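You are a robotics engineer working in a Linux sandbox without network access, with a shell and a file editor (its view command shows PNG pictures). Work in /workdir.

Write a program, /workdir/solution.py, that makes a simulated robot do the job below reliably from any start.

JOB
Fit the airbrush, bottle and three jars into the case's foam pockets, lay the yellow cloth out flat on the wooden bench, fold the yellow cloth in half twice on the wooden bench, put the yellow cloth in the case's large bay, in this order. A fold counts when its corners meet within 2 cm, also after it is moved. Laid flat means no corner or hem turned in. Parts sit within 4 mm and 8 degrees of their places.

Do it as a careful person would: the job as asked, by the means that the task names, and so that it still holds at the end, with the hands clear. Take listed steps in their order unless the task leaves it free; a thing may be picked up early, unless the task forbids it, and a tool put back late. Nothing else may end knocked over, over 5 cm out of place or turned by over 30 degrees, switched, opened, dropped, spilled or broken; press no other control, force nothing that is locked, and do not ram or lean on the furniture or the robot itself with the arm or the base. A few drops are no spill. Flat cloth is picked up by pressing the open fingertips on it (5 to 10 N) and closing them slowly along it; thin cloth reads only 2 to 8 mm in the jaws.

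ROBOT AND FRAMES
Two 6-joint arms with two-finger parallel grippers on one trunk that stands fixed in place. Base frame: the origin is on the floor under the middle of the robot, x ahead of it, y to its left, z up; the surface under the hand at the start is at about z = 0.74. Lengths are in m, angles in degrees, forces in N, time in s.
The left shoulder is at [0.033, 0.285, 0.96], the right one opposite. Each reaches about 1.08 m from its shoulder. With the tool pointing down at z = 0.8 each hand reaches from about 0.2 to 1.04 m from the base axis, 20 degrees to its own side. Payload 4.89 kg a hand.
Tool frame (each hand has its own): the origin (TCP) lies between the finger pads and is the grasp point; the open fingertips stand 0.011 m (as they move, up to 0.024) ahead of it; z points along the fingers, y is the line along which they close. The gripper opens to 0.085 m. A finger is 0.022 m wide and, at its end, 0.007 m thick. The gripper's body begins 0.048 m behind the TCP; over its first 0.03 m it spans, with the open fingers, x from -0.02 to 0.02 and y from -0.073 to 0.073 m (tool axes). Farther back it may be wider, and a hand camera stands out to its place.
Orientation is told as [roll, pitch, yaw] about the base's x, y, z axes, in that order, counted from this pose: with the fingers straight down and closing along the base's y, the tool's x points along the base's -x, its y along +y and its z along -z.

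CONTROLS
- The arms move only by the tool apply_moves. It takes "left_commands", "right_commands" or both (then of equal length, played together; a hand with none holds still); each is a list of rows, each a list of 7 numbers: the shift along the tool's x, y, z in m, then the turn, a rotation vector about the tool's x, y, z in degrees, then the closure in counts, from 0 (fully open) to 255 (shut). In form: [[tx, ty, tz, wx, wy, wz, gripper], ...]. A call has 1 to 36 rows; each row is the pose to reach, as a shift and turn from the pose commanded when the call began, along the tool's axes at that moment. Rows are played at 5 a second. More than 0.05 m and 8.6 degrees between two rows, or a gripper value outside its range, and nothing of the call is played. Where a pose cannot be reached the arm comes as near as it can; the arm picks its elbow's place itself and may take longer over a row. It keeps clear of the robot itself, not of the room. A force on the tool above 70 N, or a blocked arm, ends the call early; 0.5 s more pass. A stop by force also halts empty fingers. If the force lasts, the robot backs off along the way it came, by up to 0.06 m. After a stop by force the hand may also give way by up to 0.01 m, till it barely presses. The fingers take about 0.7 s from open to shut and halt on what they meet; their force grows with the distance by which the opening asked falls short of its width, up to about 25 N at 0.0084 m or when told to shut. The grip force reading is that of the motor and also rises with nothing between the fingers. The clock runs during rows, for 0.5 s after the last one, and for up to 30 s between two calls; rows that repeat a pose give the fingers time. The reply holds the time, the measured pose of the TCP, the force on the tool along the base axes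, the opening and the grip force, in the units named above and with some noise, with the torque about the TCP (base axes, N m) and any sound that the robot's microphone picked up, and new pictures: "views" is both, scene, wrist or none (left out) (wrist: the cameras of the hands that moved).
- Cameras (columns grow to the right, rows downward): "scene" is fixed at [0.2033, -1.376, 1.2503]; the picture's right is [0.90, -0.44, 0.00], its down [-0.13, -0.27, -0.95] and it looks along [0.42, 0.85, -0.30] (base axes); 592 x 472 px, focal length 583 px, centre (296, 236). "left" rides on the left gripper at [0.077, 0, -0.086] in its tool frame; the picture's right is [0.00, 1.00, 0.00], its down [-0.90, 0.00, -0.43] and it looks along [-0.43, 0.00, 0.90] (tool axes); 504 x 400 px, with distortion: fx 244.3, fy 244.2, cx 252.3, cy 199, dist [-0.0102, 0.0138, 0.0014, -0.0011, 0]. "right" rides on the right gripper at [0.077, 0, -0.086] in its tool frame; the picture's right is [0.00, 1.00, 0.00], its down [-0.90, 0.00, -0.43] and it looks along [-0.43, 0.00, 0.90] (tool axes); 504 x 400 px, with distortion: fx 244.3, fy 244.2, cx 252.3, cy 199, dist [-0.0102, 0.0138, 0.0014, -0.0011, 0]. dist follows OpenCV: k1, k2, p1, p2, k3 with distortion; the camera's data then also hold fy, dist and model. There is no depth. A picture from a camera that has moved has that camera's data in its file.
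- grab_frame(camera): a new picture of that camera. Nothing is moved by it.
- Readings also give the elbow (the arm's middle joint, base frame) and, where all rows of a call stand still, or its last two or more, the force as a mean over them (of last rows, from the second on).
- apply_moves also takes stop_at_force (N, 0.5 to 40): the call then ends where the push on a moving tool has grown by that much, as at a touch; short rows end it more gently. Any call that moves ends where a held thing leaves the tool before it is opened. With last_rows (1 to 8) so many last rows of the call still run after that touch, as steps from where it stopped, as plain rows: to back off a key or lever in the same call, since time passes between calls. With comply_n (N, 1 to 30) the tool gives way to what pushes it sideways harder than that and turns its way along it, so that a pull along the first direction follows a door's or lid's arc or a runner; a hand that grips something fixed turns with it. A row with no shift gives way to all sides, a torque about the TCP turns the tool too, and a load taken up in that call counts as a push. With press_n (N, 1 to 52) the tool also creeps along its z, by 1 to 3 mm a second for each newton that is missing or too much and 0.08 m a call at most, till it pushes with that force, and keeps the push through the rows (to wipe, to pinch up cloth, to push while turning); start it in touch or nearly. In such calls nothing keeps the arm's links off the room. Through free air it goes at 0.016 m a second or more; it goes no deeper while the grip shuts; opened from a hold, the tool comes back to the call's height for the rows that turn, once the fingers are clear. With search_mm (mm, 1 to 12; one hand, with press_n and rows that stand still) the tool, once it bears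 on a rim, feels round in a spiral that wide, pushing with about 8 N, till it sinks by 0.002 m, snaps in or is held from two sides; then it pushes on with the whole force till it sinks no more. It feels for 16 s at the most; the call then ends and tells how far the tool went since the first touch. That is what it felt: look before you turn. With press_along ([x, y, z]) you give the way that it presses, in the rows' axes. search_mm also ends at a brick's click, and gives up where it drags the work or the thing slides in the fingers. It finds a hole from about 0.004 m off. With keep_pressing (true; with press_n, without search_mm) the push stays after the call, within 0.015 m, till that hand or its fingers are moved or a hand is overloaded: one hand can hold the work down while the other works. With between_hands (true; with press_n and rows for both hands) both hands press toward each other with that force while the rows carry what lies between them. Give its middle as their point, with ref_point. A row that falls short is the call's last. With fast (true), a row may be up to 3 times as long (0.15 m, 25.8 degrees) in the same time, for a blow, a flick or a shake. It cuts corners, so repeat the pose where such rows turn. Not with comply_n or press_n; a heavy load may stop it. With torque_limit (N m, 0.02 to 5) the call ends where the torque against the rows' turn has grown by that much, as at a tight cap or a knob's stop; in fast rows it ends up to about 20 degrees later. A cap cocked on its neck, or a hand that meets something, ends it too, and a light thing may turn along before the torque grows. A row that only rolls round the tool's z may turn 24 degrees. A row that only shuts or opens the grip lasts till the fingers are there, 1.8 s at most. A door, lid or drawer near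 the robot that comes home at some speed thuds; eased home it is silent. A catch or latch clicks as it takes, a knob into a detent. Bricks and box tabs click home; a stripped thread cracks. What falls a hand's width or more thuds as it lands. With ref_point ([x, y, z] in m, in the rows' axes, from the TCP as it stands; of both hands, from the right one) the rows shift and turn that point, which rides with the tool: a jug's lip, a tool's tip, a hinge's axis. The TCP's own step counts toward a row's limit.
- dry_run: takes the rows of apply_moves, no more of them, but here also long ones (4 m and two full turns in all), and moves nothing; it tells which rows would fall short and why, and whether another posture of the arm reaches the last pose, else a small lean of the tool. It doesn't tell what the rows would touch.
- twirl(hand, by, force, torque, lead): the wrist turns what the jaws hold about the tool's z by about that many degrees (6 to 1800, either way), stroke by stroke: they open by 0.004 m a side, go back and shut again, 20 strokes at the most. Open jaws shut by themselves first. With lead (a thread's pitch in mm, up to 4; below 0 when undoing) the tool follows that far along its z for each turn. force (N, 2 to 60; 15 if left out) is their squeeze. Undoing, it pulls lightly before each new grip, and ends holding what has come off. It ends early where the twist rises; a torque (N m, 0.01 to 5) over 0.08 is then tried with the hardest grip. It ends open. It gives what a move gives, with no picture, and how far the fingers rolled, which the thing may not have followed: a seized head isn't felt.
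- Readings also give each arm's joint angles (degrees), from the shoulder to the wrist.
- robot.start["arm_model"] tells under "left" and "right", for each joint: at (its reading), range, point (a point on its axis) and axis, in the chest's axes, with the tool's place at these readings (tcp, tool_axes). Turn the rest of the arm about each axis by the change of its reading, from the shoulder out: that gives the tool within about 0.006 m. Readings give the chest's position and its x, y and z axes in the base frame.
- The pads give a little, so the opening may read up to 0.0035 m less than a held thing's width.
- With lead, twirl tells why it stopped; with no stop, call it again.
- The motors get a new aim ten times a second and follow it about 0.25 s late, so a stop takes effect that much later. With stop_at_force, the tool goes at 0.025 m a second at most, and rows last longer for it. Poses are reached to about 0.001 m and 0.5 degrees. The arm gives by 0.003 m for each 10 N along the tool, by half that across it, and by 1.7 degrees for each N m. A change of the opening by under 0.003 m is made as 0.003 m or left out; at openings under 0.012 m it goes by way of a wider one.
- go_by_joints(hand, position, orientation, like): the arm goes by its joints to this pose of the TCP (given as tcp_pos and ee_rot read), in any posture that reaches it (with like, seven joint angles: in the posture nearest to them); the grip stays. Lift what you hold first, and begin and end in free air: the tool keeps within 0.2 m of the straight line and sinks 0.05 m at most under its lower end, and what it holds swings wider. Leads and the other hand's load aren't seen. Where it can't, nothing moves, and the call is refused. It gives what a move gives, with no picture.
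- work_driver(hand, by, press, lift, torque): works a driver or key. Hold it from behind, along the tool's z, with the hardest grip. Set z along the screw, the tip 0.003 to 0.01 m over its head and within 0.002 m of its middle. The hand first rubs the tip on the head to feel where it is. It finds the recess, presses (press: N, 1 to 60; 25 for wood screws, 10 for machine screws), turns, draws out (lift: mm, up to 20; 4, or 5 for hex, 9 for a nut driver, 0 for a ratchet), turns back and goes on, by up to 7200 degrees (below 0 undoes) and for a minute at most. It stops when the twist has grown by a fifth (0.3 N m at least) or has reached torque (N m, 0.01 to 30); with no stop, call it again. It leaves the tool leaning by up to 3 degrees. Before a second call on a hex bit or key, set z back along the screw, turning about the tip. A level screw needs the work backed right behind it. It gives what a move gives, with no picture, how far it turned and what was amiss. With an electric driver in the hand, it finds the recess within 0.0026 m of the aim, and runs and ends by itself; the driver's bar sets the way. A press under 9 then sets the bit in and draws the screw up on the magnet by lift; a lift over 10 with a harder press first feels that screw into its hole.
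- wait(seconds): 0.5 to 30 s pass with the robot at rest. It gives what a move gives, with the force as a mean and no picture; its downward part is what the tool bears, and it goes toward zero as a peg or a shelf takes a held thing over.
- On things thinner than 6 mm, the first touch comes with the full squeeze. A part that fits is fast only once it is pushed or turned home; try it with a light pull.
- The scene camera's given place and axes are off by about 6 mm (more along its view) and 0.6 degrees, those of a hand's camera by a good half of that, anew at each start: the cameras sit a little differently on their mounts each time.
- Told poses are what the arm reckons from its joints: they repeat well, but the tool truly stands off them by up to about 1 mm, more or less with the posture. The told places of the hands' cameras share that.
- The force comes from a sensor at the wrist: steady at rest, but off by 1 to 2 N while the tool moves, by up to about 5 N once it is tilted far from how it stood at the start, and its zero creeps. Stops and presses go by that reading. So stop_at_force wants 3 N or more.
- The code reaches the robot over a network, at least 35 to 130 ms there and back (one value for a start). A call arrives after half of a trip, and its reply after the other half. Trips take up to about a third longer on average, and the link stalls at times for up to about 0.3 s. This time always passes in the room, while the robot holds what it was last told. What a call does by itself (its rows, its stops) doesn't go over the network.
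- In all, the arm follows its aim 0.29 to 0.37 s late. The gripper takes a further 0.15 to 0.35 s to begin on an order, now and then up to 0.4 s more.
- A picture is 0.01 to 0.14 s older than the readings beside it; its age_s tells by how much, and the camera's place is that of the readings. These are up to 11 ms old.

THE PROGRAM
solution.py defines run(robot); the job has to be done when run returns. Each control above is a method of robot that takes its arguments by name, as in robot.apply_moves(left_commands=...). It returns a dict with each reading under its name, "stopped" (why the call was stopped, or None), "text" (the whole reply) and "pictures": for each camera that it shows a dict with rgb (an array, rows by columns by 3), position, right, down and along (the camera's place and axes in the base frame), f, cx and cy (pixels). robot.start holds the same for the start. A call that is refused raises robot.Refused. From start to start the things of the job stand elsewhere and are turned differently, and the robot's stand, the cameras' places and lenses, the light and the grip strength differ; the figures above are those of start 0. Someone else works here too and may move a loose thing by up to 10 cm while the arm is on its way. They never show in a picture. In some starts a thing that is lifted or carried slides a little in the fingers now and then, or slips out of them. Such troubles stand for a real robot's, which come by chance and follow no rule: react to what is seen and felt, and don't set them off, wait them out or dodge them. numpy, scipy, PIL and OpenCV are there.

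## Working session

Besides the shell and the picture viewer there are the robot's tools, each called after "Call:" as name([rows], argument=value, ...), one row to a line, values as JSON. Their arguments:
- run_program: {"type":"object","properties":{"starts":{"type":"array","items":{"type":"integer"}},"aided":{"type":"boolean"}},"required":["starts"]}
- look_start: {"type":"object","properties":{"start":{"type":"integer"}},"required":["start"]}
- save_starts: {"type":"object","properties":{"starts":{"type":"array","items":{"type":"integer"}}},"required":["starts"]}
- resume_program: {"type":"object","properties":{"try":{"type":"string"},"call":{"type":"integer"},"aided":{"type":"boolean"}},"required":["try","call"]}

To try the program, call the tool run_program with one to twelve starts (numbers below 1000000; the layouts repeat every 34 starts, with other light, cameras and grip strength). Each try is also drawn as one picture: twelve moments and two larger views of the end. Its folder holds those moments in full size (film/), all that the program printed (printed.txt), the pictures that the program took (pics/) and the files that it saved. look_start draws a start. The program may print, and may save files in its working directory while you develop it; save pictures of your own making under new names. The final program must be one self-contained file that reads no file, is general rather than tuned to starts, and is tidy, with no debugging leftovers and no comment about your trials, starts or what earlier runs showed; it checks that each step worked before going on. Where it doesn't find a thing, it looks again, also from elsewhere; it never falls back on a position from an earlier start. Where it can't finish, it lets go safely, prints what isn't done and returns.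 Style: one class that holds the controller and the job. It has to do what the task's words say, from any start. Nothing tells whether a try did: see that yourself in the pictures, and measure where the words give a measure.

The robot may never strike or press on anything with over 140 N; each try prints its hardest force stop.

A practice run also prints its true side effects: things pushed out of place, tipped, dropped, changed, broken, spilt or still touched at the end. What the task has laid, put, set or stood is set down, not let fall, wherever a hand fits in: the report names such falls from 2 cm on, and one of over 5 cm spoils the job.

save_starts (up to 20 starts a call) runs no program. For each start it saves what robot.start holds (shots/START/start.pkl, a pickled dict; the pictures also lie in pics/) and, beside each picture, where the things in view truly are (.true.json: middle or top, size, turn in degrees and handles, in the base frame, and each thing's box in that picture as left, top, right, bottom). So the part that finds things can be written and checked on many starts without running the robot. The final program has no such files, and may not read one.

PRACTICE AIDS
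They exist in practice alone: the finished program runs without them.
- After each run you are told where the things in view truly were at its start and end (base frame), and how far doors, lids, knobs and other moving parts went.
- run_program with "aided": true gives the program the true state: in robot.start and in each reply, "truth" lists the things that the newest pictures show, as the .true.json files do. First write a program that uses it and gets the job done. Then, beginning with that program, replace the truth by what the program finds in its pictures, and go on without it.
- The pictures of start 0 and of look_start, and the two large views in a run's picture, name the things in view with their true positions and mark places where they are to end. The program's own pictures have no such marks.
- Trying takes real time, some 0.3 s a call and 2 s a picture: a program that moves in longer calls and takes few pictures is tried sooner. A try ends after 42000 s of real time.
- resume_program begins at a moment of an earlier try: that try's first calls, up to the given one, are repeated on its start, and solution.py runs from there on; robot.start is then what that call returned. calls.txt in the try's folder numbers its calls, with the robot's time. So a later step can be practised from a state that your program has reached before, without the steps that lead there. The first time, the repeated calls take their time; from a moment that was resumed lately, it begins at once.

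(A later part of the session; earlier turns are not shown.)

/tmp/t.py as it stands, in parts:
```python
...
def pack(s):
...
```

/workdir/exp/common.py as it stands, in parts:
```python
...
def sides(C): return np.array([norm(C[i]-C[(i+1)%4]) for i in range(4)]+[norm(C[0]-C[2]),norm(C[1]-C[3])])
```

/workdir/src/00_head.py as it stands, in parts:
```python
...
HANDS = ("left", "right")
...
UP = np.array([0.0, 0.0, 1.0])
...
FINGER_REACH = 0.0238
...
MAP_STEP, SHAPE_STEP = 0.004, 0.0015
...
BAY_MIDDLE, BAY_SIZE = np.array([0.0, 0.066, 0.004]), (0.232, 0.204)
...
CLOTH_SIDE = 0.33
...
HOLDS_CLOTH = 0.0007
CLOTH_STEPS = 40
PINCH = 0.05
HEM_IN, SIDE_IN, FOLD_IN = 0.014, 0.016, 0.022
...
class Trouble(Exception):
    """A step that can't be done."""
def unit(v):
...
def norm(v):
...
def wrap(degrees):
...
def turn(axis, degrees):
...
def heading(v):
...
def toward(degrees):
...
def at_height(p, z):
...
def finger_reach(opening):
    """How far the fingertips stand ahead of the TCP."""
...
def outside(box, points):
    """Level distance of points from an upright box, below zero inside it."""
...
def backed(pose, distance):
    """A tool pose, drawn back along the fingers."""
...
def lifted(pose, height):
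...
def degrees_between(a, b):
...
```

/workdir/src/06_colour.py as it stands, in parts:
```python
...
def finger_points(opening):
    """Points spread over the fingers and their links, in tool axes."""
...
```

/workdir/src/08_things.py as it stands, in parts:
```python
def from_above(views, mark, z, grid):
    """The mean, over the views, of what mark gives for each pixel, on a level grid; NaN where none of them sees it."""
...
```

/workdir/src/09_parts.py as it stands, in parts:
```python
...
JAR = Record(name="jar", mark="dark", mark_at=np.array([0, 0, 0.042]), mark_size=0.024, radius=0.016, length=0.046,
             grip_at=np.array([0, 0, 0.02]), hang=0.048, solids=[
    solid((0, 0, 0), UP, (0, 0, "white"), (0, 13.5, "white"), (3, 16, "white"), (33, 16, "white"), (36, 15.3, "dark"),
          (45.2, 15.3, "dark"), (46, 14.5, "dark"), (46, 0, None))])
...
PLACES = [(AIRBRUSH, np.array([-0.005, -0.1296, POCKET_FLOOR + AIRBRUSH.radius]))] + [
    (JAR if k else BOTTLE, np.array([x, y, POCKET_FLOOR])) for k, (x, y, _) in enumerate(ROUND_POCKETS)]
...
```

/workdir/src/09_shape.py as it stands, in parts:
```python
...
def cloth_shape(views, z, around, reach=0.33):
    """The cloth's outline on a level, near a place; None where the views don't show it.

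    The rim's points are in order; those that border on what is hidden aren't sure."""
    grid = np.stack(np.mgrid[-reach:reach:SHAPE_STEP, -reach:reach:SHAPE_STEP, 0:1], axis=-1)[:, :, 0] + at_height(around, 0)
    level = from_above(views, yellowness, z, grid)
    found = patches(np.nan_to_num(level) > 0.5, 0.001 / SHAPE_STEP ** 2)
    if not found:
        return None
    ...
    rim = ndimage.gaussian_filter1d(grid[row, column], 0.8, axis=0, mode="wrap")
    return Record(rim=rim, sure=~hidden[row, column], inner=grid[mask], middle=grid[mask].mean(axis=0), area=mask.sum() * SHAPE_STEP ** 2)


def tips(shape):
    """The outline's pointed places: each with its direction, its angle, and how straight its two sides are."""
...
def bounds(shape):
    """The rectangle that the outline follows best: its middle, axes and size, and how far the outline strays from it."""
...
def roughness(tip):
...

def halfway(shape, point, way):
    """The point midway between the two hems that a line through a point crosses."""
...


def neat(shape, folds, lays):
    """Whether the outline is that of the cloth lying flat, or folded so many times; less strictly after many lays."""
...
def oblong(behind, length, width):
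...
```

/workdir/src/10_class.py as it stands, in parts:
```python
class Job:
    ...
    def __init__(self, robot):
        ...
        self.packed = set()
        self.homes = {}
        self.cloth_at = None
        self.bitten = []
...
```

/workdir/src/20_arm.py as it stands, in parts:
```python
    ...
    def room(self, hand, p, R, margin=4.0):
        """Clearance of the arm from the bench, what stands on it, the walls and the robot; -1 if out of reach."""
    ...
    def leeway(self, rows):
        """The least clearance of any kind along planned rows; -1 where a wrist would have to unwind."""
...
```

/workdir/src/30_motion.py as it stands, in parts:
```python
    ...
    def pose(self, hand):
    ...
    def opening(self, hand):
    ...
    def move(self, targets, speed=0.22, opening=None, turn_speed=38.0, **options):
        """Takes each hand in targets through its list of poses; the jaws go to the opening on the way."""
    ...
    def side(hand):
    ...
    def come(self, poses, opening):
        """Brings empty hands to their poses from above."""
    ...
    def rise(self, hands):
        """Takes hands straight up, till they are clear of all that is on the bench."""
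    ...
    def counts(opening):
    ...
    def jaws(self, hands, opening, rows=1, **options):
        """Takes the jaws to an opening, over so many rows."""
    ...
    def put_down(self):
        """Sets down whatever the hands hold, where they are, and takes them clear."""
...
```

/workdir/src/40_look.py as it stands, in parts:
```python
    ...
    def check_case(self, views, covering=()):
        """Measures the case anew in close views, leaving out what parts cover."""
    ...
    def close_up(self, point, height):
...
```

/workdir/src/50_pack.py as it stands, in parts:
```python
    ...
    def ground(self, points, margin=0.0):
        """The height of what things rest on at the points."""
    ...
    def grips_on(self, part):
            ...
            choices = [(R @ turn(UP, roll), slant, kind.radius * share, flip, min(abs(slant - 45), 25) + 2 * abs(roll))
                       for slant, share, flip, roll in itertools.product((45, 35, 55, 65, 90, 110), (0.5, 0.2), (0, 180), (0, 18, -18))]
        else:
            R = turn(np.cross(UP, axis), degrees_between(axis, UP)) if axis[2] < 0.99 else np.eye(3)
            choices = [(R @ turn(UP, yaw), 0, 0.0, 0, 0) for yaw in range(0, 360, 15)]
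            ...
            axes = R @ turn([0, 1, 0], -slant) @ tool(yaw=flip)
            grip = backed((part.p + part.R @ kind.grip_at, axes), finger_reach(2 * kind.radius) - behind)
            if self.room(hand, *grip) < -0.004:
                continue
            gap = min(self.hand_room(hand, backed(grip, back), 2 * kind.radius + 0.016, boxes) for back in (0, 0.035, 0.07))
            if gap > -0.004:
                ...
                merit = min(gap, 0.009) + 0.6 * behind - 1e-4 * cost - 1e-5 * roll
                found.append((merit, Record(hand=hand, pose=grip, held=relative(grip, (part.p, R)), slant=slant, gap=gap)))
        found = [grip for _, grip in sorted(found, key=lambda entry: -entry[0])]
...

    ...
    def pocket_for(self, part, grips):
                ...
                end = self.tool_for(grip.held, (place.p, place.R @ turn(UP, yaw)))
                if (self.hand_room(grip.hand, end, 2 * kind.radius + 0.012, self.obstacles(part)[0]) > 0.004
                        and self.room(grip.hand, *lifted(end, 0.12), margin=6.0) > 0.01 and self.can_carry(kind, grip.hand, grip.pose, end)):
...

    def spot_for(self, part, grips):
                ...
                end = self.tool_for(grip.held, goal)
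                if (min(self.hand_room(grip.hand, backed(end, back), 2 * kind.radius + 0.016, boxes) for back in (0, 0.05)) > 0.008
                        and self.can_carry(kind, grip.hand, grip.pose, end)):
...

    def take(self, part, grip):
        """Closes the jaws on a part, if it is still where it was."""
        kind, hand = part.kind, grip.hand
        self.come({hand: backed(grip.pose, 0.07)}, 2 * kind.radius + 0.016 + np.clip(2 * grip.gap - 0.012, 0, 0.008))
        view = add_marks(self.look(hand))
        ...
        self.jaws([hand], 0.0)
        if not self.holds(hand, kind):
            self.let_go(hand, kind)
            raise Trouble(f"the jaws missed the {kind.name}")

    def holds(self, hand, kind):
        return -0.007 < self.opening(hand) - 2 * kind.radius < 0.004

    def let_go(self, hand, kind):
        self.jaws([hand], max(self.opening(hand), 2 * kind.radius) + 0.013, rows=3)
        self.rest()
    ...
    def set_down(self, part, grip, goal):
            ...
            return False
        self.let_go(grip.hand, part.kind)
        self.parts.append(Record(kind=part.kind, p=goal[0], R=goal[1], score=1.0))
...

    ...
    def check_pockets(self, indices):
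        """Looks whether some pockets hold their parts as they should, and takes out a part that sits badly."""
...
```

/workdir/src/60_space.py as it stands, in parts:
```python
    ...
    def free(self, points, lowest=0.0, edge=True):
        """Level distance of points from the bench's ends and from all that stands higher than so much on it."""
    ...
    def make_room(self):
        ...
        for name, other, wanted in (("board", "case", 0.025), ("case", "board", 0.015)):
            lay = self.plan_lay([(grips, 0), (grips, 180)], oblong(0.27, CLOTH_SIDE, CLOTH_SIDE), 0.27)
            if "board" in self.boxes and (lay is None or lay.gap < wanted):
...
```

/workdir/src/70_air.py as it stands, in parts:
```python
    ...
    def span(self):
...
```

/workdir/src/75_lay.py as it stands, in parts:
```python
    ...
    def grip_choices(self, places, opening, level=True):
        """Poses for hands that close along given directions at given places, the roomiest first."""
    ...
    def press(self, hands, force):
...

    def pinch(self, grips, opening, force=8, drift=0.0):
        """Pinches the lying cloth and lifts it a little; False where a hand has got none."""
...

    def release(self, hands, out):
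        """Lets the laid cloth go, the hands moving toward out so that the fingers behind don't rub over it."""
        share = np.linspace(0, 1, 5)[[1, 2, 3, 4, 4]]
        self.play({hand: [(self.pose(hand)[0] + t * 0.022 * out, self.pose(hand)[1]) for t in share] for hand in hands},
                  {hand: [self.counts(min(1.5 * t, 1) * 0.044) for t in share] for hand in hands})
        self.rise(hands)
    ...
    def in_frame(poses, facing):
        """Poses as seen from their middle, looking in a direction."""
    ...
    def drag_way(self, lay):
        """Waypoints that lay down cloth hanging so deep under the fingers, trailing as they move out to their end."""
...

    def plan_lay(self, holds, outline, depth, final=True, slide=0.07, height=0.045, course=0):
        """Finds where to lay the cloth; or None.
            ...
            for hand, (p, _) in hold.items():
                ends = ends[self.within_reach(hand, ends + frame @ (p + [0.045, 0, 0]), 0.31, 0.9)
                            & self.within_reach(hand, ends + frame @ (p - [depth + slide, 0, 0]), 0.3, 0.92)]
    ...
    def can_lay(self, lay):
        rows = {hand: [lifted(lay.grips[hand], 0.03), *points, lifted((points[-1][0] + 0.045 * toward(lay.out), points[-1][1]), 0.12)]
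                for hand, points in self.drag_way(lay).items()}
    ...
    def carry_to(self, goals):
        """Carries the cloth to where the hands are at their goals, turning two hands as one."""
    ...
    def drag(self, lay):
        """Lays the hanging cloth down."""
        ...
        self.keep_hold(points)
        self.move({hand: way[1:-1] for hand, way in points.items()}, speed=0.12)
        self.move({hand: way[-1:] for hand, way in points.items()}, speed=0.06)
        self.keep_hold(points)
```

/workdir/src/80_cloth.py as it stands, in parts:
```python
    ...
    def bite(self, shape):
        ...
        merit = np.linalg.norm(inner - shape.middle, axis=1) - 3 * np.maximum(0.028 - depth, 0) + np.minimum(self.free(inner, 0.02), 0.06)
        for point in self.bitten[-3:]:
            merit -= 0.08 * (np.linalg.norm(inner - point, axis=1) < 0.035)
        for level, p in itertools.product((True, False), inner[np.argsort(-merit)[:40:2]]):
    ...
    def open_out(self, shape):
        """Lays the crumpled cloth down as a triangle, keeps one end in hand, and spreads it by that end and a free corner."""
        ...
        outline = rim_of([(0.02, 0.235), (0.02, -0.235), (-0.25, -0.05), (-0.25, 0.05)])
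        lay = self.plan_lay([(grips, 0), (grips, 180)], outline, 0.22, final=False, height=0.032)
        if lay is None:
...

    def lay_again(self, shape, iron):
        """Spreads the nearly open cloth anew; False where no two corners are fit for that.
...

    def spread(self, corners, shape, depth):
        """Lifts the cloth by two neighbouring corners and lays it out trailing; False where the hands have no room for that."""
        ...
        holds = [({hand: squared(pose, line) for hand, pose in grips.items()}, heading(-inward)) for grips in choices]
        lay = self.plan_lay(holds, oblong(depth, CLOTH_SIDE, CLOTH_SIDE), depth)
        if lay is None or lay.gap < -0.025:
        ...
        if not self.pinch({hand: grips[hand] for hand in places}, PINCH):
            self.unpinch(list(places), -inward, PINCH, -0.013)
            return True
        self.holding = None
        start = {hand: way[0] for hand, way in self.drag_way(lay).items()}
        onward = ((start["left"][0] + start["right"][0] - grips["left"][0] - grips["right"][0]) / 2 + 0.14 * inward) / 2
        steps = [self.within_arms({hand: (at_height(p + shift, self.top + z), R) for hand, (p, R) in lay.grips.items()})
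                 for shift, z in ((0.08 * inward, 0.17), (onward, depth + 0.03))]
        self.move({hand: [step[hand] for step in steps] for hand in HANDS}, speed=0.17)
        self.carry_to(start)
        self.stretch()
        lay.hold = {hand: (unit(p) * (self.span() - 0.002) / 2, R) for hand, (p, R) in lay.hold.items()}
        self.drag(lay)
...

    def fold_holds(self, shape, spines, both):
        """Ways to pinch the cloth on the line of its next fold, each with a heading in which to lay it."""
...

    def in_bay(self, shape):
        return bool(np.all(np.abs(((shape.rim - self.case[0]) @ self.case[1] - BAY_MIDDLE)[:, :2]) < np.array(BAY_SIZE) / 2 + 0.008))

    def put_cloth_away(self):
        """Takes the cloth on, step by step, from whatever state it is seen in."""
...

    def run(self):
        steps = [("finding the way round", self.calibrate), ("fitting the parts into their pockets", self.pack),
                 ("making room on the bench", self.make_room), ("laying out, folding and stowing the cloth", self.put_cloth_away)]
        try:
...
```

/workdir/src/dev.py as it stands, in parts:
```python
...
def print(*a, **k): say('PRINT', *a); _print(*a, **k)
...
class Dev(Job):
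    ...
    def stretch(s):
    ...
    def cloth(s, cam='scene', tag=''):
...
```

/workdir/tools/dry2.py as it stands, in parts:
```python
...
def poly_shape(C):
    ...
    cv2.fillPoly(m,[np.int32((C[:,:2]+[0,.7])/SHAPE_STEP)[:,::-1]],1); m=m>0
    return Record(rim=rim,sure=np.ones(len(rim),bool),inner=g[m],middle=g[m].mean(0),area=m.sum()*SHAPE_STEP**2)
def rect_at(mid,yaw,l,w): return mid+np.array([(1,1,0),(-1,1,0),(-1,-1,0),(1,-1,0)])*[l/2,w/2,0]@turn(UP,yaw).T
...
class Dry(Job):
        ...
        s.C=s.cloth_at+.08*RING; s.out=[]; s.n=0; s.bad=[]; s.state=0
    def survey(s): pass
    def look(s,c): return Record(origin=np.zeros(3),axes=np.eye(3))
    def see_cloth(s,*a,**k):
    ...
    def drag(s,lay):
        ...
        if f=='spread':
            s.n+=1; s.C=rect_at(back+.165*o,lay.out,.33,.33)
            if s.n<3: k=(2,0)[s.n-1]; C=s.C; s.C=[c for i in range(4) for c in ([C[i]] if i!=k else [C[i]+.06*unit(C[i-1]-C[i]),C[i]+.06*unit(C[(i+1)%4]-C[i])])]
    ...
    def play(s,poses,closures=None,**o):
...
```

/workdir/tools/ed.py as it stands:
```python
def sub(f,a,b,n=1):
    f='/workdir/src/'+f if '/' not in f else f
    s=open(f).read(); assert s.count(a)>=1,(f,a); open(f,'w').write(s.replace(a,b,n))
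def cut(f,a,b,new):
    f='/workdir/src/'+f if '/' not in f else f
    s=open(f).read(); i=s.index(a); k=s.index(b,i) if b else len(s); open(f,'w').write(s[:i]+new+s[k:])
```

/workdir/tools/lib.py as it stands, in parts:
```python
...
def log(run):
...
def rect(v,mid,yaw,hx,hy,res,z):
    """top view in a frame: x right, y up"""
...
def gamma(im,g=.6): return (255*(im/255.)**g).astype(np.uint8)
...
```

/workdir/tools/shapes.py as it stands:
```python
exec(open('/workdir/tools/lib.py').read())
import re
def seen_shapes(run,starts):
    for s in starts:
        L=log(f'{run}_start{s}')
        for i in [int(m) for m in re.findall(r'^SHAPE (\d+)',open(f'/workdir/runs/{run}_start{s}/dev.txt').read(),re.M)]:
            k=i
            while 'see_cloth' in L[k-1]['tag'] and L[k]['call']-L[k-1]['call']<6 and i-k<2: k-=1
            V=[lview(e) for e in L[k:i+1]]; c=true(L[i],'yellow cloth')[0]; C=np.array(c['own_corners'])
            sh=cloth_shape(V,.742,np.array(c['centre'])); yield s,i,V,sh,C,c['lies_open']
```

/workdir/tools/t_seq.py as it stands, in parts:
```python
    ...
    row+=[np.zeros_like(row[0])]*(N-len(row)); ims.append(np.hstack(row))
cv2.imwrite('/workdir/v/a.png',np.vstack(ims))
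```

```bash
cd /workdir && python3 - <<'E'
exec(open('tools/ed.py').read())
# ---- end grip for jars
sub('50_pack.py','''(0.5, 0.2), (0, 180), (0, 18, -18))]
''','''(0.5, 0.2), (0, 180), (0, 18, -18))]
            choices += [(R @ turn(UP, roll), 90, 0.003, flip, 80) for roll in (0, 15, -15, 30, -30) for flip in (90, -90) if kind is JAR]
''')
sub('50_pack.py','''            grip = backed((part.p + part.R @ kind.grip_at, axes), finger_reach(2 * kind.radius) - behind)
''','''            width, place = (kind.length, kind.length / 2 * UP) if flip % 180 else (2 * kind.radius, kind.grip_at)
            grip = backed((part.p + part.R @ place, axes), finger_reach(width) - behind)
''')
sub('50_pack.py','backed(grip, back), 2 * kind.radius + 0.016, boxes)','backed(grip, back), width + 0.016, boxes)')
sub('50_pack.py','slant=slant, gap=gap)))','slant=slant, gap=gap, width=width)))')
sub('50_pack.py','end, 2 * kind.radius + 0.012, self','end, grip.width + 0.012, self')
sub('50_pack.py','backed(end, back), 2 * kind.radius + 0.016, boxes)','backed(end, back), grip.width + 0.016, boxes)')
sub('50_pack.py','''        kind, hand = part.kind, grip.hand
        self.come({hand: backed(grip.pose, 0.07)}, 2 * kind.radius + 0.016''','''        kind, hand, self.held_width = part.kind, grip.hand, grip.width
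        self.come({hand: backed(grip.pose, 0.07)}, grip.width + 0.016''')
sub('50_pack.py','''    def holds(self, hand, kind):
        return -0.007 < self.opening(hand) - 2 * kind.radius < 0.004

    def let_go(self, hand, kind):
        self.jaws([hand], max(self.opening(hand), 2 * kind.radius) + 0.013, rows=3)''','''    def holds(self, hand):
        return -0.007 < self.opening(hand) - self.held_width < 0.004

    def let_go(self, hand):
        self.jaws([hand], max(self.opening(hand), self.held_width) + 0.013, rows=3)''')
s=open('src/50_pack.py').read()
s=s.replace('self.holds(hand, kind)','self.holds(hand)').replace('self.let_go(hand, kind)','self.let_go(hand)').replace('self.let_go(grip.hand, part.kind)','self.let_go(grip.hand)')
open('src/50_pack.py','w').write(s)
sub('10_class.py','        self.homes = {}\n','        self.held_width = 0.0\n        self.homes = {}\n')

# ---- sides of the outline
sub('09_shape.py','''    return Record(rim=rim, sure=~hidden[row, column], inner=grid[mask], middle=grid[mask].mean(axis=0), area=mask.sum() * SHAPE_STEP ** 2)''',
'''    return Record(rim=rim, sure=~hidden[row, column], inner=grid[mask], middle=grid[mask].mean(axis=0), area=mask.sum() * SHAPE_STEP ** 2,
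                  shade=lambda points: np.log(from_above(views, lambda view: view.light, z, points)))''')
sub('09_shape.py','''def halfway(''','''def sides(shape):
    """The outline's sides from corner to corner, each with how far it is from being one whole, flat hem."""
    found = []
    for a, b in itertools.combinations(tips(shape), 2):
        length, line = norm(a.p - b.p), unit(b.p - a.p)
        if 0.25 < length < 0.36 and 55 < degrees_between(a.out, b.out) < 125:
            inward = np.cross(UP, line) * np.sign(np.cross(UP, line) @ (shape.middle - a.p))
            along, inside = ((shape.rim - a.p) @ np.transpose([line, inward])).T
            bow = np.abs(inside[(np.abs(along - length / 2) < length / 2 - 0.03) & (inside < 0.07)]).max(initial=0)
            band = a.p + np.moveaxis(np.mgrid[0.008:length - 0.008:0.003, 0.006:0.045:0.003], 0, -1) @ [line, inward]
            steps = np.abs(np.diff(ndimage.gaussian_filter(shape.shade(band), [2, 0.6]), axis=1))
            ruffle = np.nan_to_num(steps, nan=0.02).max(axis=1).mean()
            fault = (max(abs(length - 0.334) - 0.004, 0) + 0.3 * max(ruffle - 0.017, 0) + 0.3 * max(bow - 0.004, 0)
                     + sum(max(tip.flaw - 0.006, 0) + 4e-4 * max(abs(tip.angle - 90) - 4, 0) for tip in (a, b)))
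            found.append(Record(ends=(a, b), middle=(a.p + b.p) / 2, inward=inward, length=length, fault=fault))
    return found


def halfway(''')
open('src/09_shape.py','a').write('''
def leaned(pose, opening, low, degrees):
    """A pose leaned about its fingertips, so that their side toward low comes down first."""
    (p, R), reach = pose, finger_reach(opening) * UP
    axes = turn(np.cross(UP, low), degrees) @ R
    lowest = lambda axes: ((finger_points(opening) - reach) @ axes[2]).min()
    return p + (R - axes) @ reach + (lowest(R) - lowest(axes)) * UP, axes

''')
E
cat > /tmp/s.py <<'E'
exec(open('/workdir/tools/shapes.py').read())
n=g=h=0; ims=[]
for s,i,V,sh,C,op in seen_shapes('013',(1,3,4,5,6,7,9,10,11,12,14,15)):
    if sh.area<.66*.33**2 : continue
    S=sorted(sides(sh),key=lambda x:x.fault); err=lambda x:max(np.linalg.norm(C[:,:2]-t.p[:2],axis=1).min() for t in x.ends)
    im=gamma(rect(V[-1],sh.middle,-90,.22,.22,.0024,.742)); px=lambda p:(int(91.7-(p[1]-sh.middle[1])/.0024),int(91.7-(p[0]-sh.middle[0])/.0024))
    for k,x in enumerate(S):
        cv2.putText(im,str(round(1000*x.fault)),np.subtract(px(x.middle+.03*x.inward),(6,-4)).tolist(),0,.4,(255,0,0) if k else (0,0,255),1)
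    cv2.putText(im,f'{s}:{i} {sh.area/.1089:.2f}',(2,10),0,.35,(0,0,0),1); ims.append(im)
    if S: n+=1; g+=err(S[0])<.01; h+=min(map(err,S))<.01
print(len(ims),n,g,h)
while len(ims)%10: ims.append(0*ims[0])
cv2.imwrite('/workdir/v/a.png',np.vstack([np.hstack(ims[k:k+10]) for k in range(0,len(ims),10)]))
E
rm -f v/a.png; python3 /tmp/s.py
```

```text
46 46 38 40
```

View /workdir/v/a.png

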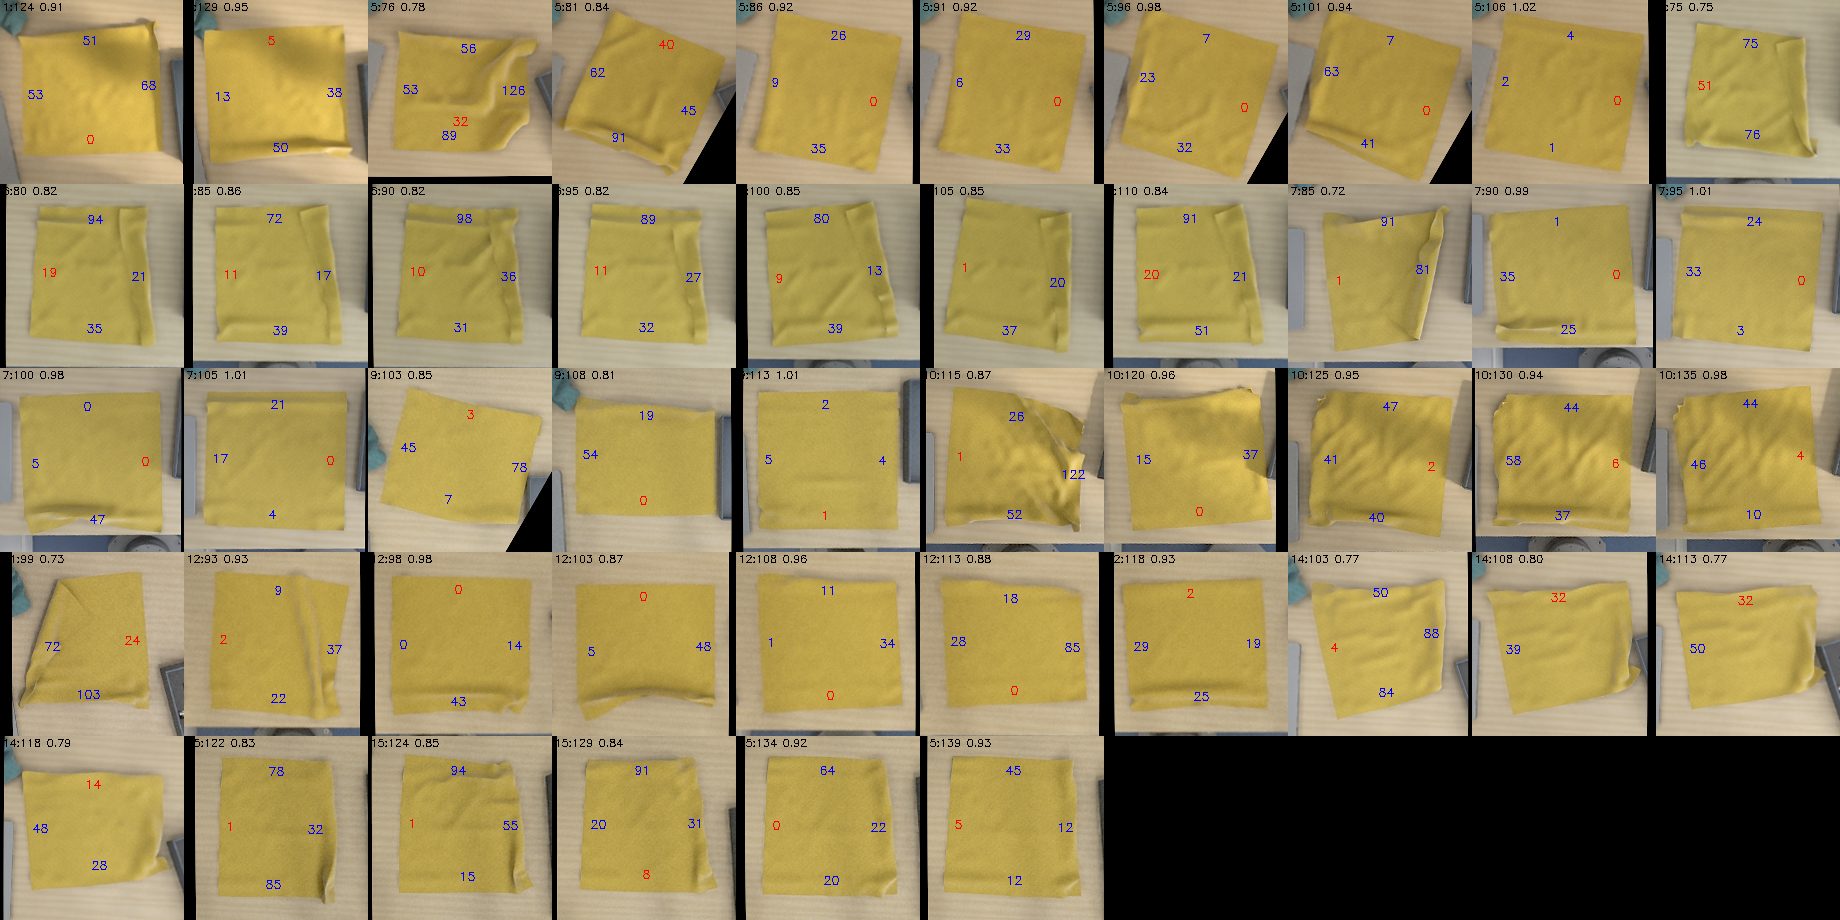

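```bash
cd /workdir && python3 - <<'E'
exec(open('tools/ed.py').read())
cut('75_lay.py','    def pinch(','    def release(','''    def touch_down(self, grips, opening, force):
        """Sets open fingertips on the cloth."""
        self.come({hand: lifted(pose, 0.025) for hand, pose in grips.items()}, opening)
        self.move({hand: [lifted(pose, 0.006)] for hand, pose in grips.items()}, speed=0.025, stop_at_force=6)
        self.press(grips, force)

    def rub(self, hands, openings, shift, force, rows):
        """Takes the jaws from one opening to another and the hands along, with the fingertips pressed down all the while."""
        shares = np.clip(np.arange(rows + 2) / rows, 0, 1)
        widths = np.interp(shares, [0, 1], openings)
        ways = [(t, finger_reach(openings[0]) - finger_reach(width)) for t, width in zip(shares, widths)]
        self.play({hand: [(self.pose(hand)[0] + t * shift + sink * self.pose(hand)[1][:, 2], self.pose(hand)[1]) for t, sink in ways[:1] + ways[:-1]]
                   for hand in hands}, {hand: [self.counts(width) for width in widths] for hand in hands}, press_n=force)

    def pinch(self, grips, opening, force=8, drift=0.0):
        """Pinches the lying cloth and lifts it a little; False where a hand has got none."""
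        self.touch_down(grips, opening, force)
        self.rub(grips, (opening, 0.0), drift, force, self.pinch_rows)
        self.shift(list(grips), 0.025 * UP, speed=0.06)
        return all(HOLDS_CLOTH < self.opening(hand) < 0.014 for hand in grips)

    pinch_rows = 6
    outer_only = False

    def land(self, hands, back=0.0):
        """Lowers shut fingers onto the cloth that they hold, moving back over the last of the way."""
        ways = {}
        for hand in hands:
            p, R = self.pose(hand)
            z = self.ground(p, 0.012) + FINGER_REACH + 0.005
            ways[hand] = [(at_height(p, min(p[2], z + 0.026)), R), (at_height(p + back, z), R)]
        self.move(ways, speed=0.05)

    def unpinch(self, hands):
        """Undoes a pinch that went wrong."""
        self.land(hands)
        self.press(hands, 5)
        self.rub(hands, (0.0, PINCH), 0.0, 5, 4)
        self.rise(hands)

    def smooth_out(self, out):
        """Sets the held hem down, pointing toward out, and draws its pleats flat."""
        self.land(HANDS, -0.025 * out)
        if self.outer_only:
            self.move({hand: [leaned(self.pose(hand), 0.0, out, 7)] for hand in HANDS})
        self.press(HANDS, 4 if self.outer_only else 6)
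        self.rub(HANDS, (0.0, 0.062), 0.076 * out, 4 if self.outer_only else 6, 11)
        self.rise(HANDS)

''')
sub('75_lay.py','''    def release(self, hands, out):''','''    def release(self, hands, out, opening=0.044):''')
sub('75_lay.py','t * 0.022 * out,','t * opening / 2 * out,')
sub('75_lay.py','min(1.5 * t, 1) * 0.044)','min(1.5 * t, 1) * opening)')
sub('75_lay.py','slide=0.07, height=0.045, course=0','slide=0.07, height=0.032, course=0')
sub('75_lay.py','points[-1][0] + 0.045 * toward','points[-1][0] + 0.05 * toward')
sub('75_lay.py','(p + [0.045, 0, 0])','(p + [0.05, 0, 0])')
sub('75_lay.py','''        self.move({hand: way[1:-1] for hand, way in points.items()}, speed=0.12)
        self.move({hand: way[-1:] for hand, way in points.items()}, speed=0.06)
''','''        self.move({hand: way[1:] for hand, way in points.items()}, speed=0.11)
''')
sub('80_cloth.py','''        for point in self.bitten[-3:]:
            merit -= 0.08 * (np.linalg.norm(inner - point, axis=1) < 0.035)''','''        for point in self.bitten[-3:] + [tip.p for tip in tips(shape) if roughness(tip) < 0.012]:
            merit -= 0.08 * (np.linalg.norm(inner - point, axis=1) < 0.05)''')
sub('80_cloth.py',', final=False, height=0.032)',', final=False)')
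cut('80_cloth.py','    def lay_again(','    def spread(','''    def best_sides(self, shape, crosswise=False):
        """The sides by which to take the nearly open cloth, the best first: whole hems across from what is amiss."""
        found = sides(shape)
        amiss = lambda side: min([0.06] + [other.fault for other in found if other.inward @ side.inward < -0.7])
        rank = lambda side: side.fault - 0.15 * amiss(side) - 0.002 * side.inward @ self.led + 0.02 * crosswise * abs(side.inward @ self.led)
        return sorted((side for side in found if side.fault < 0.1), key=rank)

    @staticmethod
    def by_hands(ends):
        """The ways to share two places out between the hands."""
        return [dict(zip(HANDS, pair)) for pair in sorted((ends, ends[::-1]), key=lambda pair: pair[1].p[1] - pair[0].p[1])
                if unit(pair[0].p - pair[1].p)[1] > -0.3]

    def lay_again(self, shape, crosswise=False):
        """Spreads the nearly open cloth anew; False where no two corners are fit for that."""
        return any(self.spread(corners, shape, 0.27) for side in self.best_sides(shape, crosswise) for corners in self.by_hands(side.ends))

    def tug(self, shape, side):
        """Slides the cloth along by one hem, so that what is tucked under at its other end rolls out; False where there is no room."""
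        line = np.cross(UP, side.inward)
        on_hem = lambda tip: tip.p + 0.007 * side.inward + 0.036 * line * np.sign(line @ (side.middle - tip.p))
        clear = min(self.free(shape.rim).min(), 0) - 0.003
        for pull, corners in itertools.product((0.1, 0.08, 0.06), self.by_hands(side.ends)):
            shift = -pull * side.inward
            if self.free(shape.rim + shift).min() > clear:
                for grips in self.grip_choices({hand: (on_hem(tip), line) for hand, tip in corners.items()}, 0.04):
                    if self.leeway({hand: [(p + t * shift + z * UP, R) for t, z in ((0.5, 0), (1, 0), (1, 0.13))] for hand, (p, R) in grips.items()}) > 0.004:
                        self.touch_down(grips, 0.04, 5)
                        self.rub(HANDS, (0.04, 0.04), shift, 5, 8)
                        self.cloth_at = self.cloth_at + shift
                        return True
        return False

''')
sub('80_cloth.py','''        lay = self.plan_lay(holds, oblong(depth, CLOTH_SIDE, CLOTH_SIDE), depth)''','''        lay = self.plan_lay(holds, oblong(depth - 0.03, CLOTH_SIDE, CLOTH_SIDE), depth, slide=0.05, height=0.07)''')
sub('80_cloth.py','''            self.unpinch(list(places), -inward, PINCH, -0.013)''','''            self.unpinch(list(places))''')
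cut('80_cloth.py','''        self.stretch()
        lay.hold''','    # ---','''        if len(places) == 1 or norm(corners["left"].p - corners["right"].p) < CLOTH_SIDE - 0.005:
            self.stretch()
        lay.hold = {hand: (unit(p) * (self.span() - 0.0005) / 2, R) for hand, (p, R) in lay.hold.items()}
        self.drag(lay)
        self.led = toward(lay.out)
        self.smooth_out(self.led)
        self.cloth_at = lay.end - 0.075 * self.led
        return True

''')
cut('80_cloth.py','    def fold_holds(','    def in_bay(','''    def fold_holds(self, shape, spines):
        """Ways to pinch the cloth at both ends of the line of its next fold, each with the heading in which to lay it then.

        The half that comes to lie on top creeps forward in laying, so the line is set back by a little."""
        box, holds = bounds(shape), []
        for k, way in itertools.product([int(box.size.argmax())] if spines else (0, 1), (1, -1)):
            across, line = way * box.axes[:, k], box.axes[:, 1 - k]
            ends = [Record(out=out, hem=bool(spines) and out @ spines[0] < 0) for out in (line, -line)]
            for end in ends:
                inset = self.hem_in if end.hem else 0.01 if spines else FOLD_IN
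                end.p = (halfway(shape, box.middle + (box.size[1 - k] / 2 - FOLD_IN) * end.out, across) + (FOLD_IN - inset) * end.out
                         - self.set_back[len(spines)] * across)
            for pair in self.by_hands(ends):
                for grips in self.grip_choices({hand: (end.p, across) for hand, end in pair.items()}, PINCH)[:1]:
                    holds.append(({hand: leaned(grips[hand], PINCH, end.out, self.hem_lean * end.hem) for hand, end in pair.items()}, heading(across)))
        return holds

    hem_in, hem_lean, set_back, fold_force = FOLD_IN, 0, (0.002, 0.004), 10

    def fold(self, shape, spines):
        """Lifts the cloth by its middle line and lays it down doubled; gives the sides on which its folds then lie."""
        depth = (CLOTH_SIDE - PINCH) / 2
        lay = self.plan_lay(self.fold_holds(shape, spines), oblong(depth, CLOTH_SIDE / 2, CLOTH_SIDE / (1 + len(spines))), depth,
                            slide=0.06, height=0.031 + 0.003 * len(spines), course=0 if spines else 90)
        if lay is None:
            raise Trouble("the hands have no room to fold the cloth")
        if not self.pinch(lay.grips, PINCH, self.fold_force if spines else 8) or not self.has_layers(spines):
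            self.unpinch(HANDS)
            return spines
        self.move({hand: [(at_height(p, self.top + depth + FINGER_REACH + 0.03), R)] for hand, (p, R) in lay.grips.items()}, speed=0.12)
        self.drag(lay)
        self.release(HANDS, toward(lay.out))
        return [turn(UP, lay.swing) @ spine for spine in spines] + [toward(lay.out)]

    def has_layers(self, spines):
        if not spines:
            self.pleat = min(map(self.opening, HANDS))
        return not spines or min(map(self.opening, HANDS)) > self.pleat + 0.0007

    scoop_in, scoop_lean = 0.03, 5

    def stow(self, shape, spines):
        """Scoops the folded cloth up by its last fold and lays it into the bay; gives the sides on which its folds then lie."""
        box = bounds(shape)
        k = int(np.argmax(np.abs(spines[-1] @ box.axes)))
        way = box.axes[:, k] * np.sign(spines[-1] @ box.axes[:, k])
        opening, depth = self.scoop_in + 0.012, box.size[k] - self.scoop_in
        place = box.middle + (box.size[k] / 2 - self.scoop_in + opening / 2) * way
        self.check_case(self.close_up(self.case[0], self.top + 0.2))
        bay = self.case[0] + self.case[1] @ BAY_MIDDLE
        holds = [{hand: leaned(grips[hand], opening, way, self.scoop_lean)} for hand in HANDS[::-1] for grips in self.grip_choices({hand: (place, way)}, opening)]
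        lays = [Record(grips=grips, hold=self.in_frame(grips, heading(way)), out=out, swing=wrap(out - heading(way)), depth=depth, slide=0.035,
                       end=bay + (depth - CLOTH_SIDE / 4 + 0.004) * toward(out), height=0.037, lean=0)
                for grips in holds for out in heading(self.case[1][:, 0]) + np.array([0, 180, 90, 270])]
        crosswise = lambda lay: abs(toward(lay.out) @ self.case[1][:, 1]) > 0.5
        lay = next(filter(self.can_lay, sorted(lays, key=lambda lay: abs(lay.swing) + 200 * crosswise(lay))), None)
        if lay is None:
            raise Trouble("the hands have no room to carry the cloth to the bay")
        (hand, (p, R)), = lay.grips.items()
        if not self.pinch(lay.grips, opening, 10, -opening / 2 * R[:, 1] * np.sign(R[:, 1] @ way)):
            self.release([hand], way)
            return spines
        start = self.drag_way(lay)[hand][0]
        line = np.linspace(p, start[0], 20)
        height = max(box.top for box in self.boxes.values() if outside(box, line).min() < 0.11) + depth + FINGER_REACH + 0.02
        self.move({hand: [(at_height(p - 0.5 * depth * way, height), R)]}, speed=0.1)
        self.carry_to({hand: (at_height(start[0], height), start[1])})
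        self.drag(lay)
        self.release([hand], toward(lay.out), 0.036)
        return [turn(UP, lay.swing) @ spine for spine in spines]

''')
cut('80_cloth.py','    def put_cloth_away(','    def run(','''    def flatten(self, shape, lays):
        """One step toward the cloth lying flat: a tug after each lay that left it nearly so, else another lay."""
        share, best = shape.area / CLOTH_SIDE ** 2, self.best_sides(shape)[:1]
        tug, self.tugged = not self.tugged and share > 0.82 and best and best[0].fault < 0.02, False
        if tug and self.tug(shape, best[0]):
            self.tugged = True
        elif share < 0.66 or not self.lay_again(shape, crosswise=lays > 6):
            self.open_out(shape)

    def put_cloth_away(self):
        """Takes the cloth on, step by step, from whatever state it is seen in."""
        spines, lays = [], 0
        for _ in range(CLOTH_STEPS):
            try:
                if self.cloth_at is None:
                    self.survey()
                    if self.cloth_at is None:
                        break
                shape = self.see_cloth()
                if not neat(shape, len(spines), lays):
                    spines = []
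                    lays += 1
                    self.flatten(shape, lays)
                elif len(spines) == 2:
                    if self.in_bay(shape):
                        return
                    spines = self.stow(shape, spines)
                elif self.free(shape.rim).min() > -0.008 or spines or not self.lay_again(shape):
                    spines = self.fold(shape, spines)
            except Trouble as trouble:
                print("trying again:", trouble)
                self.put_down()
        raise Trouble("the cloth isn't folded in the bay")

    def check_all(self):
        """Looks whether the parts are still in their pockets, and fits in again what isn't."""
        self.boxes = {name: box for name, box in self.boxes.items() if name not in self.packed}
        if not self.check_pockets(range(len(PLACES))):
            self.pack()

''')
sub('80_cloth.py','''("laying out, folding and stowing the cloth", self.put_cloth_away)]''','''("laying out, folding and stowing the cloth", self.put_cloth_away),
                 ("the last check of the pockets", self.check_all)]''')
sub('10_class.py','        self.holding = None\n','        self.holding = None\n        self.led = np.zeros(3)\n        self.tugged = False\n        self.pleat = 0.0\n')
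sub('60_space.py','oblong(0.27, CLOTH_SIDE, CLOTH_SIDE), 0.27)','oblong(0.24, CLOTH_SIDE, CLOTH_SIDE), 0.27, slide=0.05, height=0.07)')
E
sed -i 's/area=m.sum()\*SHAPE_STEP\*\*2)/area=m.sum()*SHAPE_STEP**2,shade=lambda p:0*p[...,0])/' tools/dry2.py
sed -i 's/    def survey(s): pass/    def survey(s): pass\n    def check_case(s,*a): return True\n    def has_layers(s,*a): return True\n    def tug(s,sh,side): ok=super().tug(sh,side); s.out.append(f"tug{int(ok)}"); s.C=np.array(s.C)+ok*(s.cloth_at-sh.middle)*[1,1,0]; return ok/' tools/dry2.py
python3 tools/dry2.py 1 3 5 7 9 10 12 14
```

```text
1 303 cpu 17 push board 0.038 | push case 0.038 | open2:150/-30 40 | spre2:-20/62 19 | tug0 | spre2:-10/10 21 | tug0 | spre2:-170/20L 19 | fold2:-90/-10 77 | fold2:-180/0 79 | stow1:185/5 0 [(['shift', 'push', 'push'], -0.008), (['shift', 'push', 'push'], -0.008), (['rise', 'push', 'push'], -0.006)]
3 272 cpu 16 open2:20/20 42 | spre2:170/-82L 5 | tug0 | spre2:-180/-80L 4 | tug0 | spre2:-10/-10 41 | fold2:90/10 42 | fold2:0/0 81 | stow1:-14/-14 0 [(['open_out', 'flatten', 'put_cloth_away'], -0.005), (['fold', 'put_cloth_away', '<module>'], -1.0)]
5 307 cpu 16 push board 0.038 | push case 0.038 | open2:-180/0 42 | spre2:0/52 16 | tug0 | spre2:170/80L 9 | tug0 | spre2:-10/-0 22 | fold2:90/10 43 | fold2:0/0 80 | stow1:25/25 0 []
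7 288 cpu 15 push board 0.038 | open2:0/0 45 | spre2:-180/-52L 12 | tug0 | spre2:0/90 23 | tug0 | spre2:-180/0L 9 | fold2:90/0 45 | fold2:-180/0 82 | stow1:175/-5 0 [(['open_out', 'flatten', 'put_cloth_away'], 0.002)]
9 303 cpu 18 push board 0.038 | push case 0.038 | open2:150/-30 46 | spre2:-20/62 16 | tug0 | spre2:-10/10 16 | tug0 | spre2:-180/10L 15 | fold2:90/0 46 | fold2:-180/0 84 | stow1:179/-1 0 [(['shift', 'push', 'push'], -0.008), (['shift', 'push', 'push'], -0.008), (['rise', 'push', 'push'], -0.006)]
10 289 cpu 15 push board 0.038 | open2:0/0 40 | spre2:-180/-52L 27 | tug0 | spre2:0/90 29 | tug0 | spre2:170/-10L 25 | fold2:90/10 50 | fold2:-180/0 82 | stow1:168/-12 0 []
12 284 cpu 16 open2:0/0 41 | spre2:-180/-52L 42 | tug0 | spre2:-180/-90L 48 | tug1 | spre2:0/0 48 | fold2:90/0 60 | fold2:-180/0 87 | stow1:-158/22 0 []
14 285 cpu 17 push board 0.038 | open2:-180/0 41 | spre2:0/52 17 | tug0 | spre2:-180/90 16 | tug0 | spre2:0/0 17 | fold2:-90/0 79 | fold2:-180/0 81 | stow1:-161/19 0 []
```

```bash
cd /workdir && python3 - <<'E'
s=open('tools/dry2.py').read()
s=s.replace("s.n+=1; s.C=rect_at(back+.165*o,lay.out,.33,.33)","s.n+=1; back=back+.03*o; s.C=rect_at(back+.165*o,lay.out,.33,.33)\n            if s.n==2: s.C=rect_at(back+.15*o,lay.out,.30,.33); s.out.append(f'x={s.C[:,0].min():.2f}-{s.C[:,0].max():.2f} near {s.bench.near:.2f}'); return")
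s=s.replace("[:260]","[:330]").replace("[:300]","[:120]")
open('tools/dry2.py','w').write(s)
E
python3 tools/dry2.py 0 1 2 3 4 5 & python3 tools/dry2.py 6 7 9 10 11 14; wait
```

```text
6 273 cpu 16 open2:0/0 41 | spre2:-180/-52L 42 | tug0 | spre2:0/90 48 | x=0.50-0.80 near 0.45 | tug0 | spre2:-180/0L 36 | fold2:-90/0 72 | fold2:-180/0 84 | stow1:177/-3 0 []
7 288 cpu 16 push board 0.038 | open2:0/0 45 | spre2:-180/-52L 12 | tug0 | spre2:0/90 23 | x=0.50-0.80 near 0.45 | tug0 | spre2:-180/0L 9 | fold2:90/0 45 | fold2:-180/0 82 | stow1:175/-5 0 [(['open_out', 'flatten', 'put_cloth_away'], 0.002)]
9 319 cpu 18 push board 0.038 | push case 0.038 | open2:150/-30 46 | spre2:-20/62 16 | tug0 | spre2:-10/10 16 | x=0.52-0.88 near 0.30 | tug1 | spre2:-180/10L 15 | fold2:90/0 46 | fold2:-180/0 84 | stow1:179/-1 0 [(['shift', 'push', 'push'], -0.008), (['shift', 'push', 'push'], -0.008), (['rise', 'push', 'push'], -0.006)]
10 289 cpu 15 push board 0.038 | open2:0/0 40 | spre2:-180/-52L 27 | tug0 | spre2:0/90 29 | x=0.50-0.80 near 0.45 | tug0 | spre2:170/-10L 25 | fold2:90/10 50 | fold2:-180/0 82 | stow1:168/-12 0 []
11 302 cpu 16 push board 0.038 | open2:-80/-80 45 | spre2:-170/38 11 | tug0 | spre2:-30/50 21 | x=0.48-0.91 near 0.30 | tug1 | spre2:-170/40 10 | fold2:90/-10 42 | fold2:0/0 80 | stow1:15/15 0 []
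14 301 cpu 17 push board 0.038 | open2:-180/0 41 | spre2:0/52 17 | tug0 | spre2:-180/90 16 | x=0.41-0.71 near 0.35 | tug1 | spre2:0/-0 17 | fold2:-90/0 79 | fold2:-180/0 81 | stow1:-161/19 0 []
0 285 cpu 16 open2:10/10 41 | spre2:-180/-62L 21 | tug0 | spre2:-20/70 32 | x=0.53-0.93 near 0.40 | tug1 | spre2:-180/20L 20 | fold2:-90/0 82 | fold2:-180/0 89 | stow1:159/-21 0 []
1 319 cpu 18 push board 0.038 | push case 0.038 | open2:150/-30 40 | spre2:-20/62 19 | tug0 | spre2:-10/10 21 | x=0.56-0.91 near 0.35 | tug1 | spre2:-170/20L 19 | fold2:-90/-10 77 | fold2:-180/0 79 | stow1:185/5 0 [(['shift', 'push', 'push'], -0.008), (['shift', 'push', 'push'], -0.008), (['rise', 'push', 'push'], -0.006)]
2 285 cpu 17 open2:0/0 53 | spre2:-180/-52 16 | tug0 | spre2:-20/70 41 | x=0.52-0.91 near 0.25 | tug1 | spre2:-180/20L 16 | fold2:-90/0 81 | fold2:-180/0 87 | stow1:-176/4 0 [(['find_tip', 'find_diagonal', 'open_out'], -1.0)]
3 273 cpu 16 open2:20/20 42 | spre2:170/-82L 5 | tug0 | spre2:-180/-80L 4 | x=0.50-0.80 near 0.30 | tug0 | spre2:-10/-10 41 | fold2:90/-80 42 | fold2:0/0 81 | stow1:-14/-14 0 [(['open_out', 'flatten', 'put_cloth_away'], -0.005)]
4 284 cpu 16 open2:-10/-10 44 | spre2:-180/-42L 34 | tug0 | spre2:0/90 40 | x=0.57-0.87 near 0.35 | tug1 | spre2:-180/0 32 | fold2:90/0 41 | fold2:-180/0 82 | stow1:176/-4 0 []
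5 323 cpu 16 push board 0.038 | push case 0.038 | open2:-180/0 42 | spre2:0/52 16 | tug0 | spre2:170/80L 9 | x=0.49-0.84 near 0.45 | tug1 | spre2:-10/-0 22 | fold2:90/10 43 | fold2:0/0 80 | stow1:25/25 0 []
```

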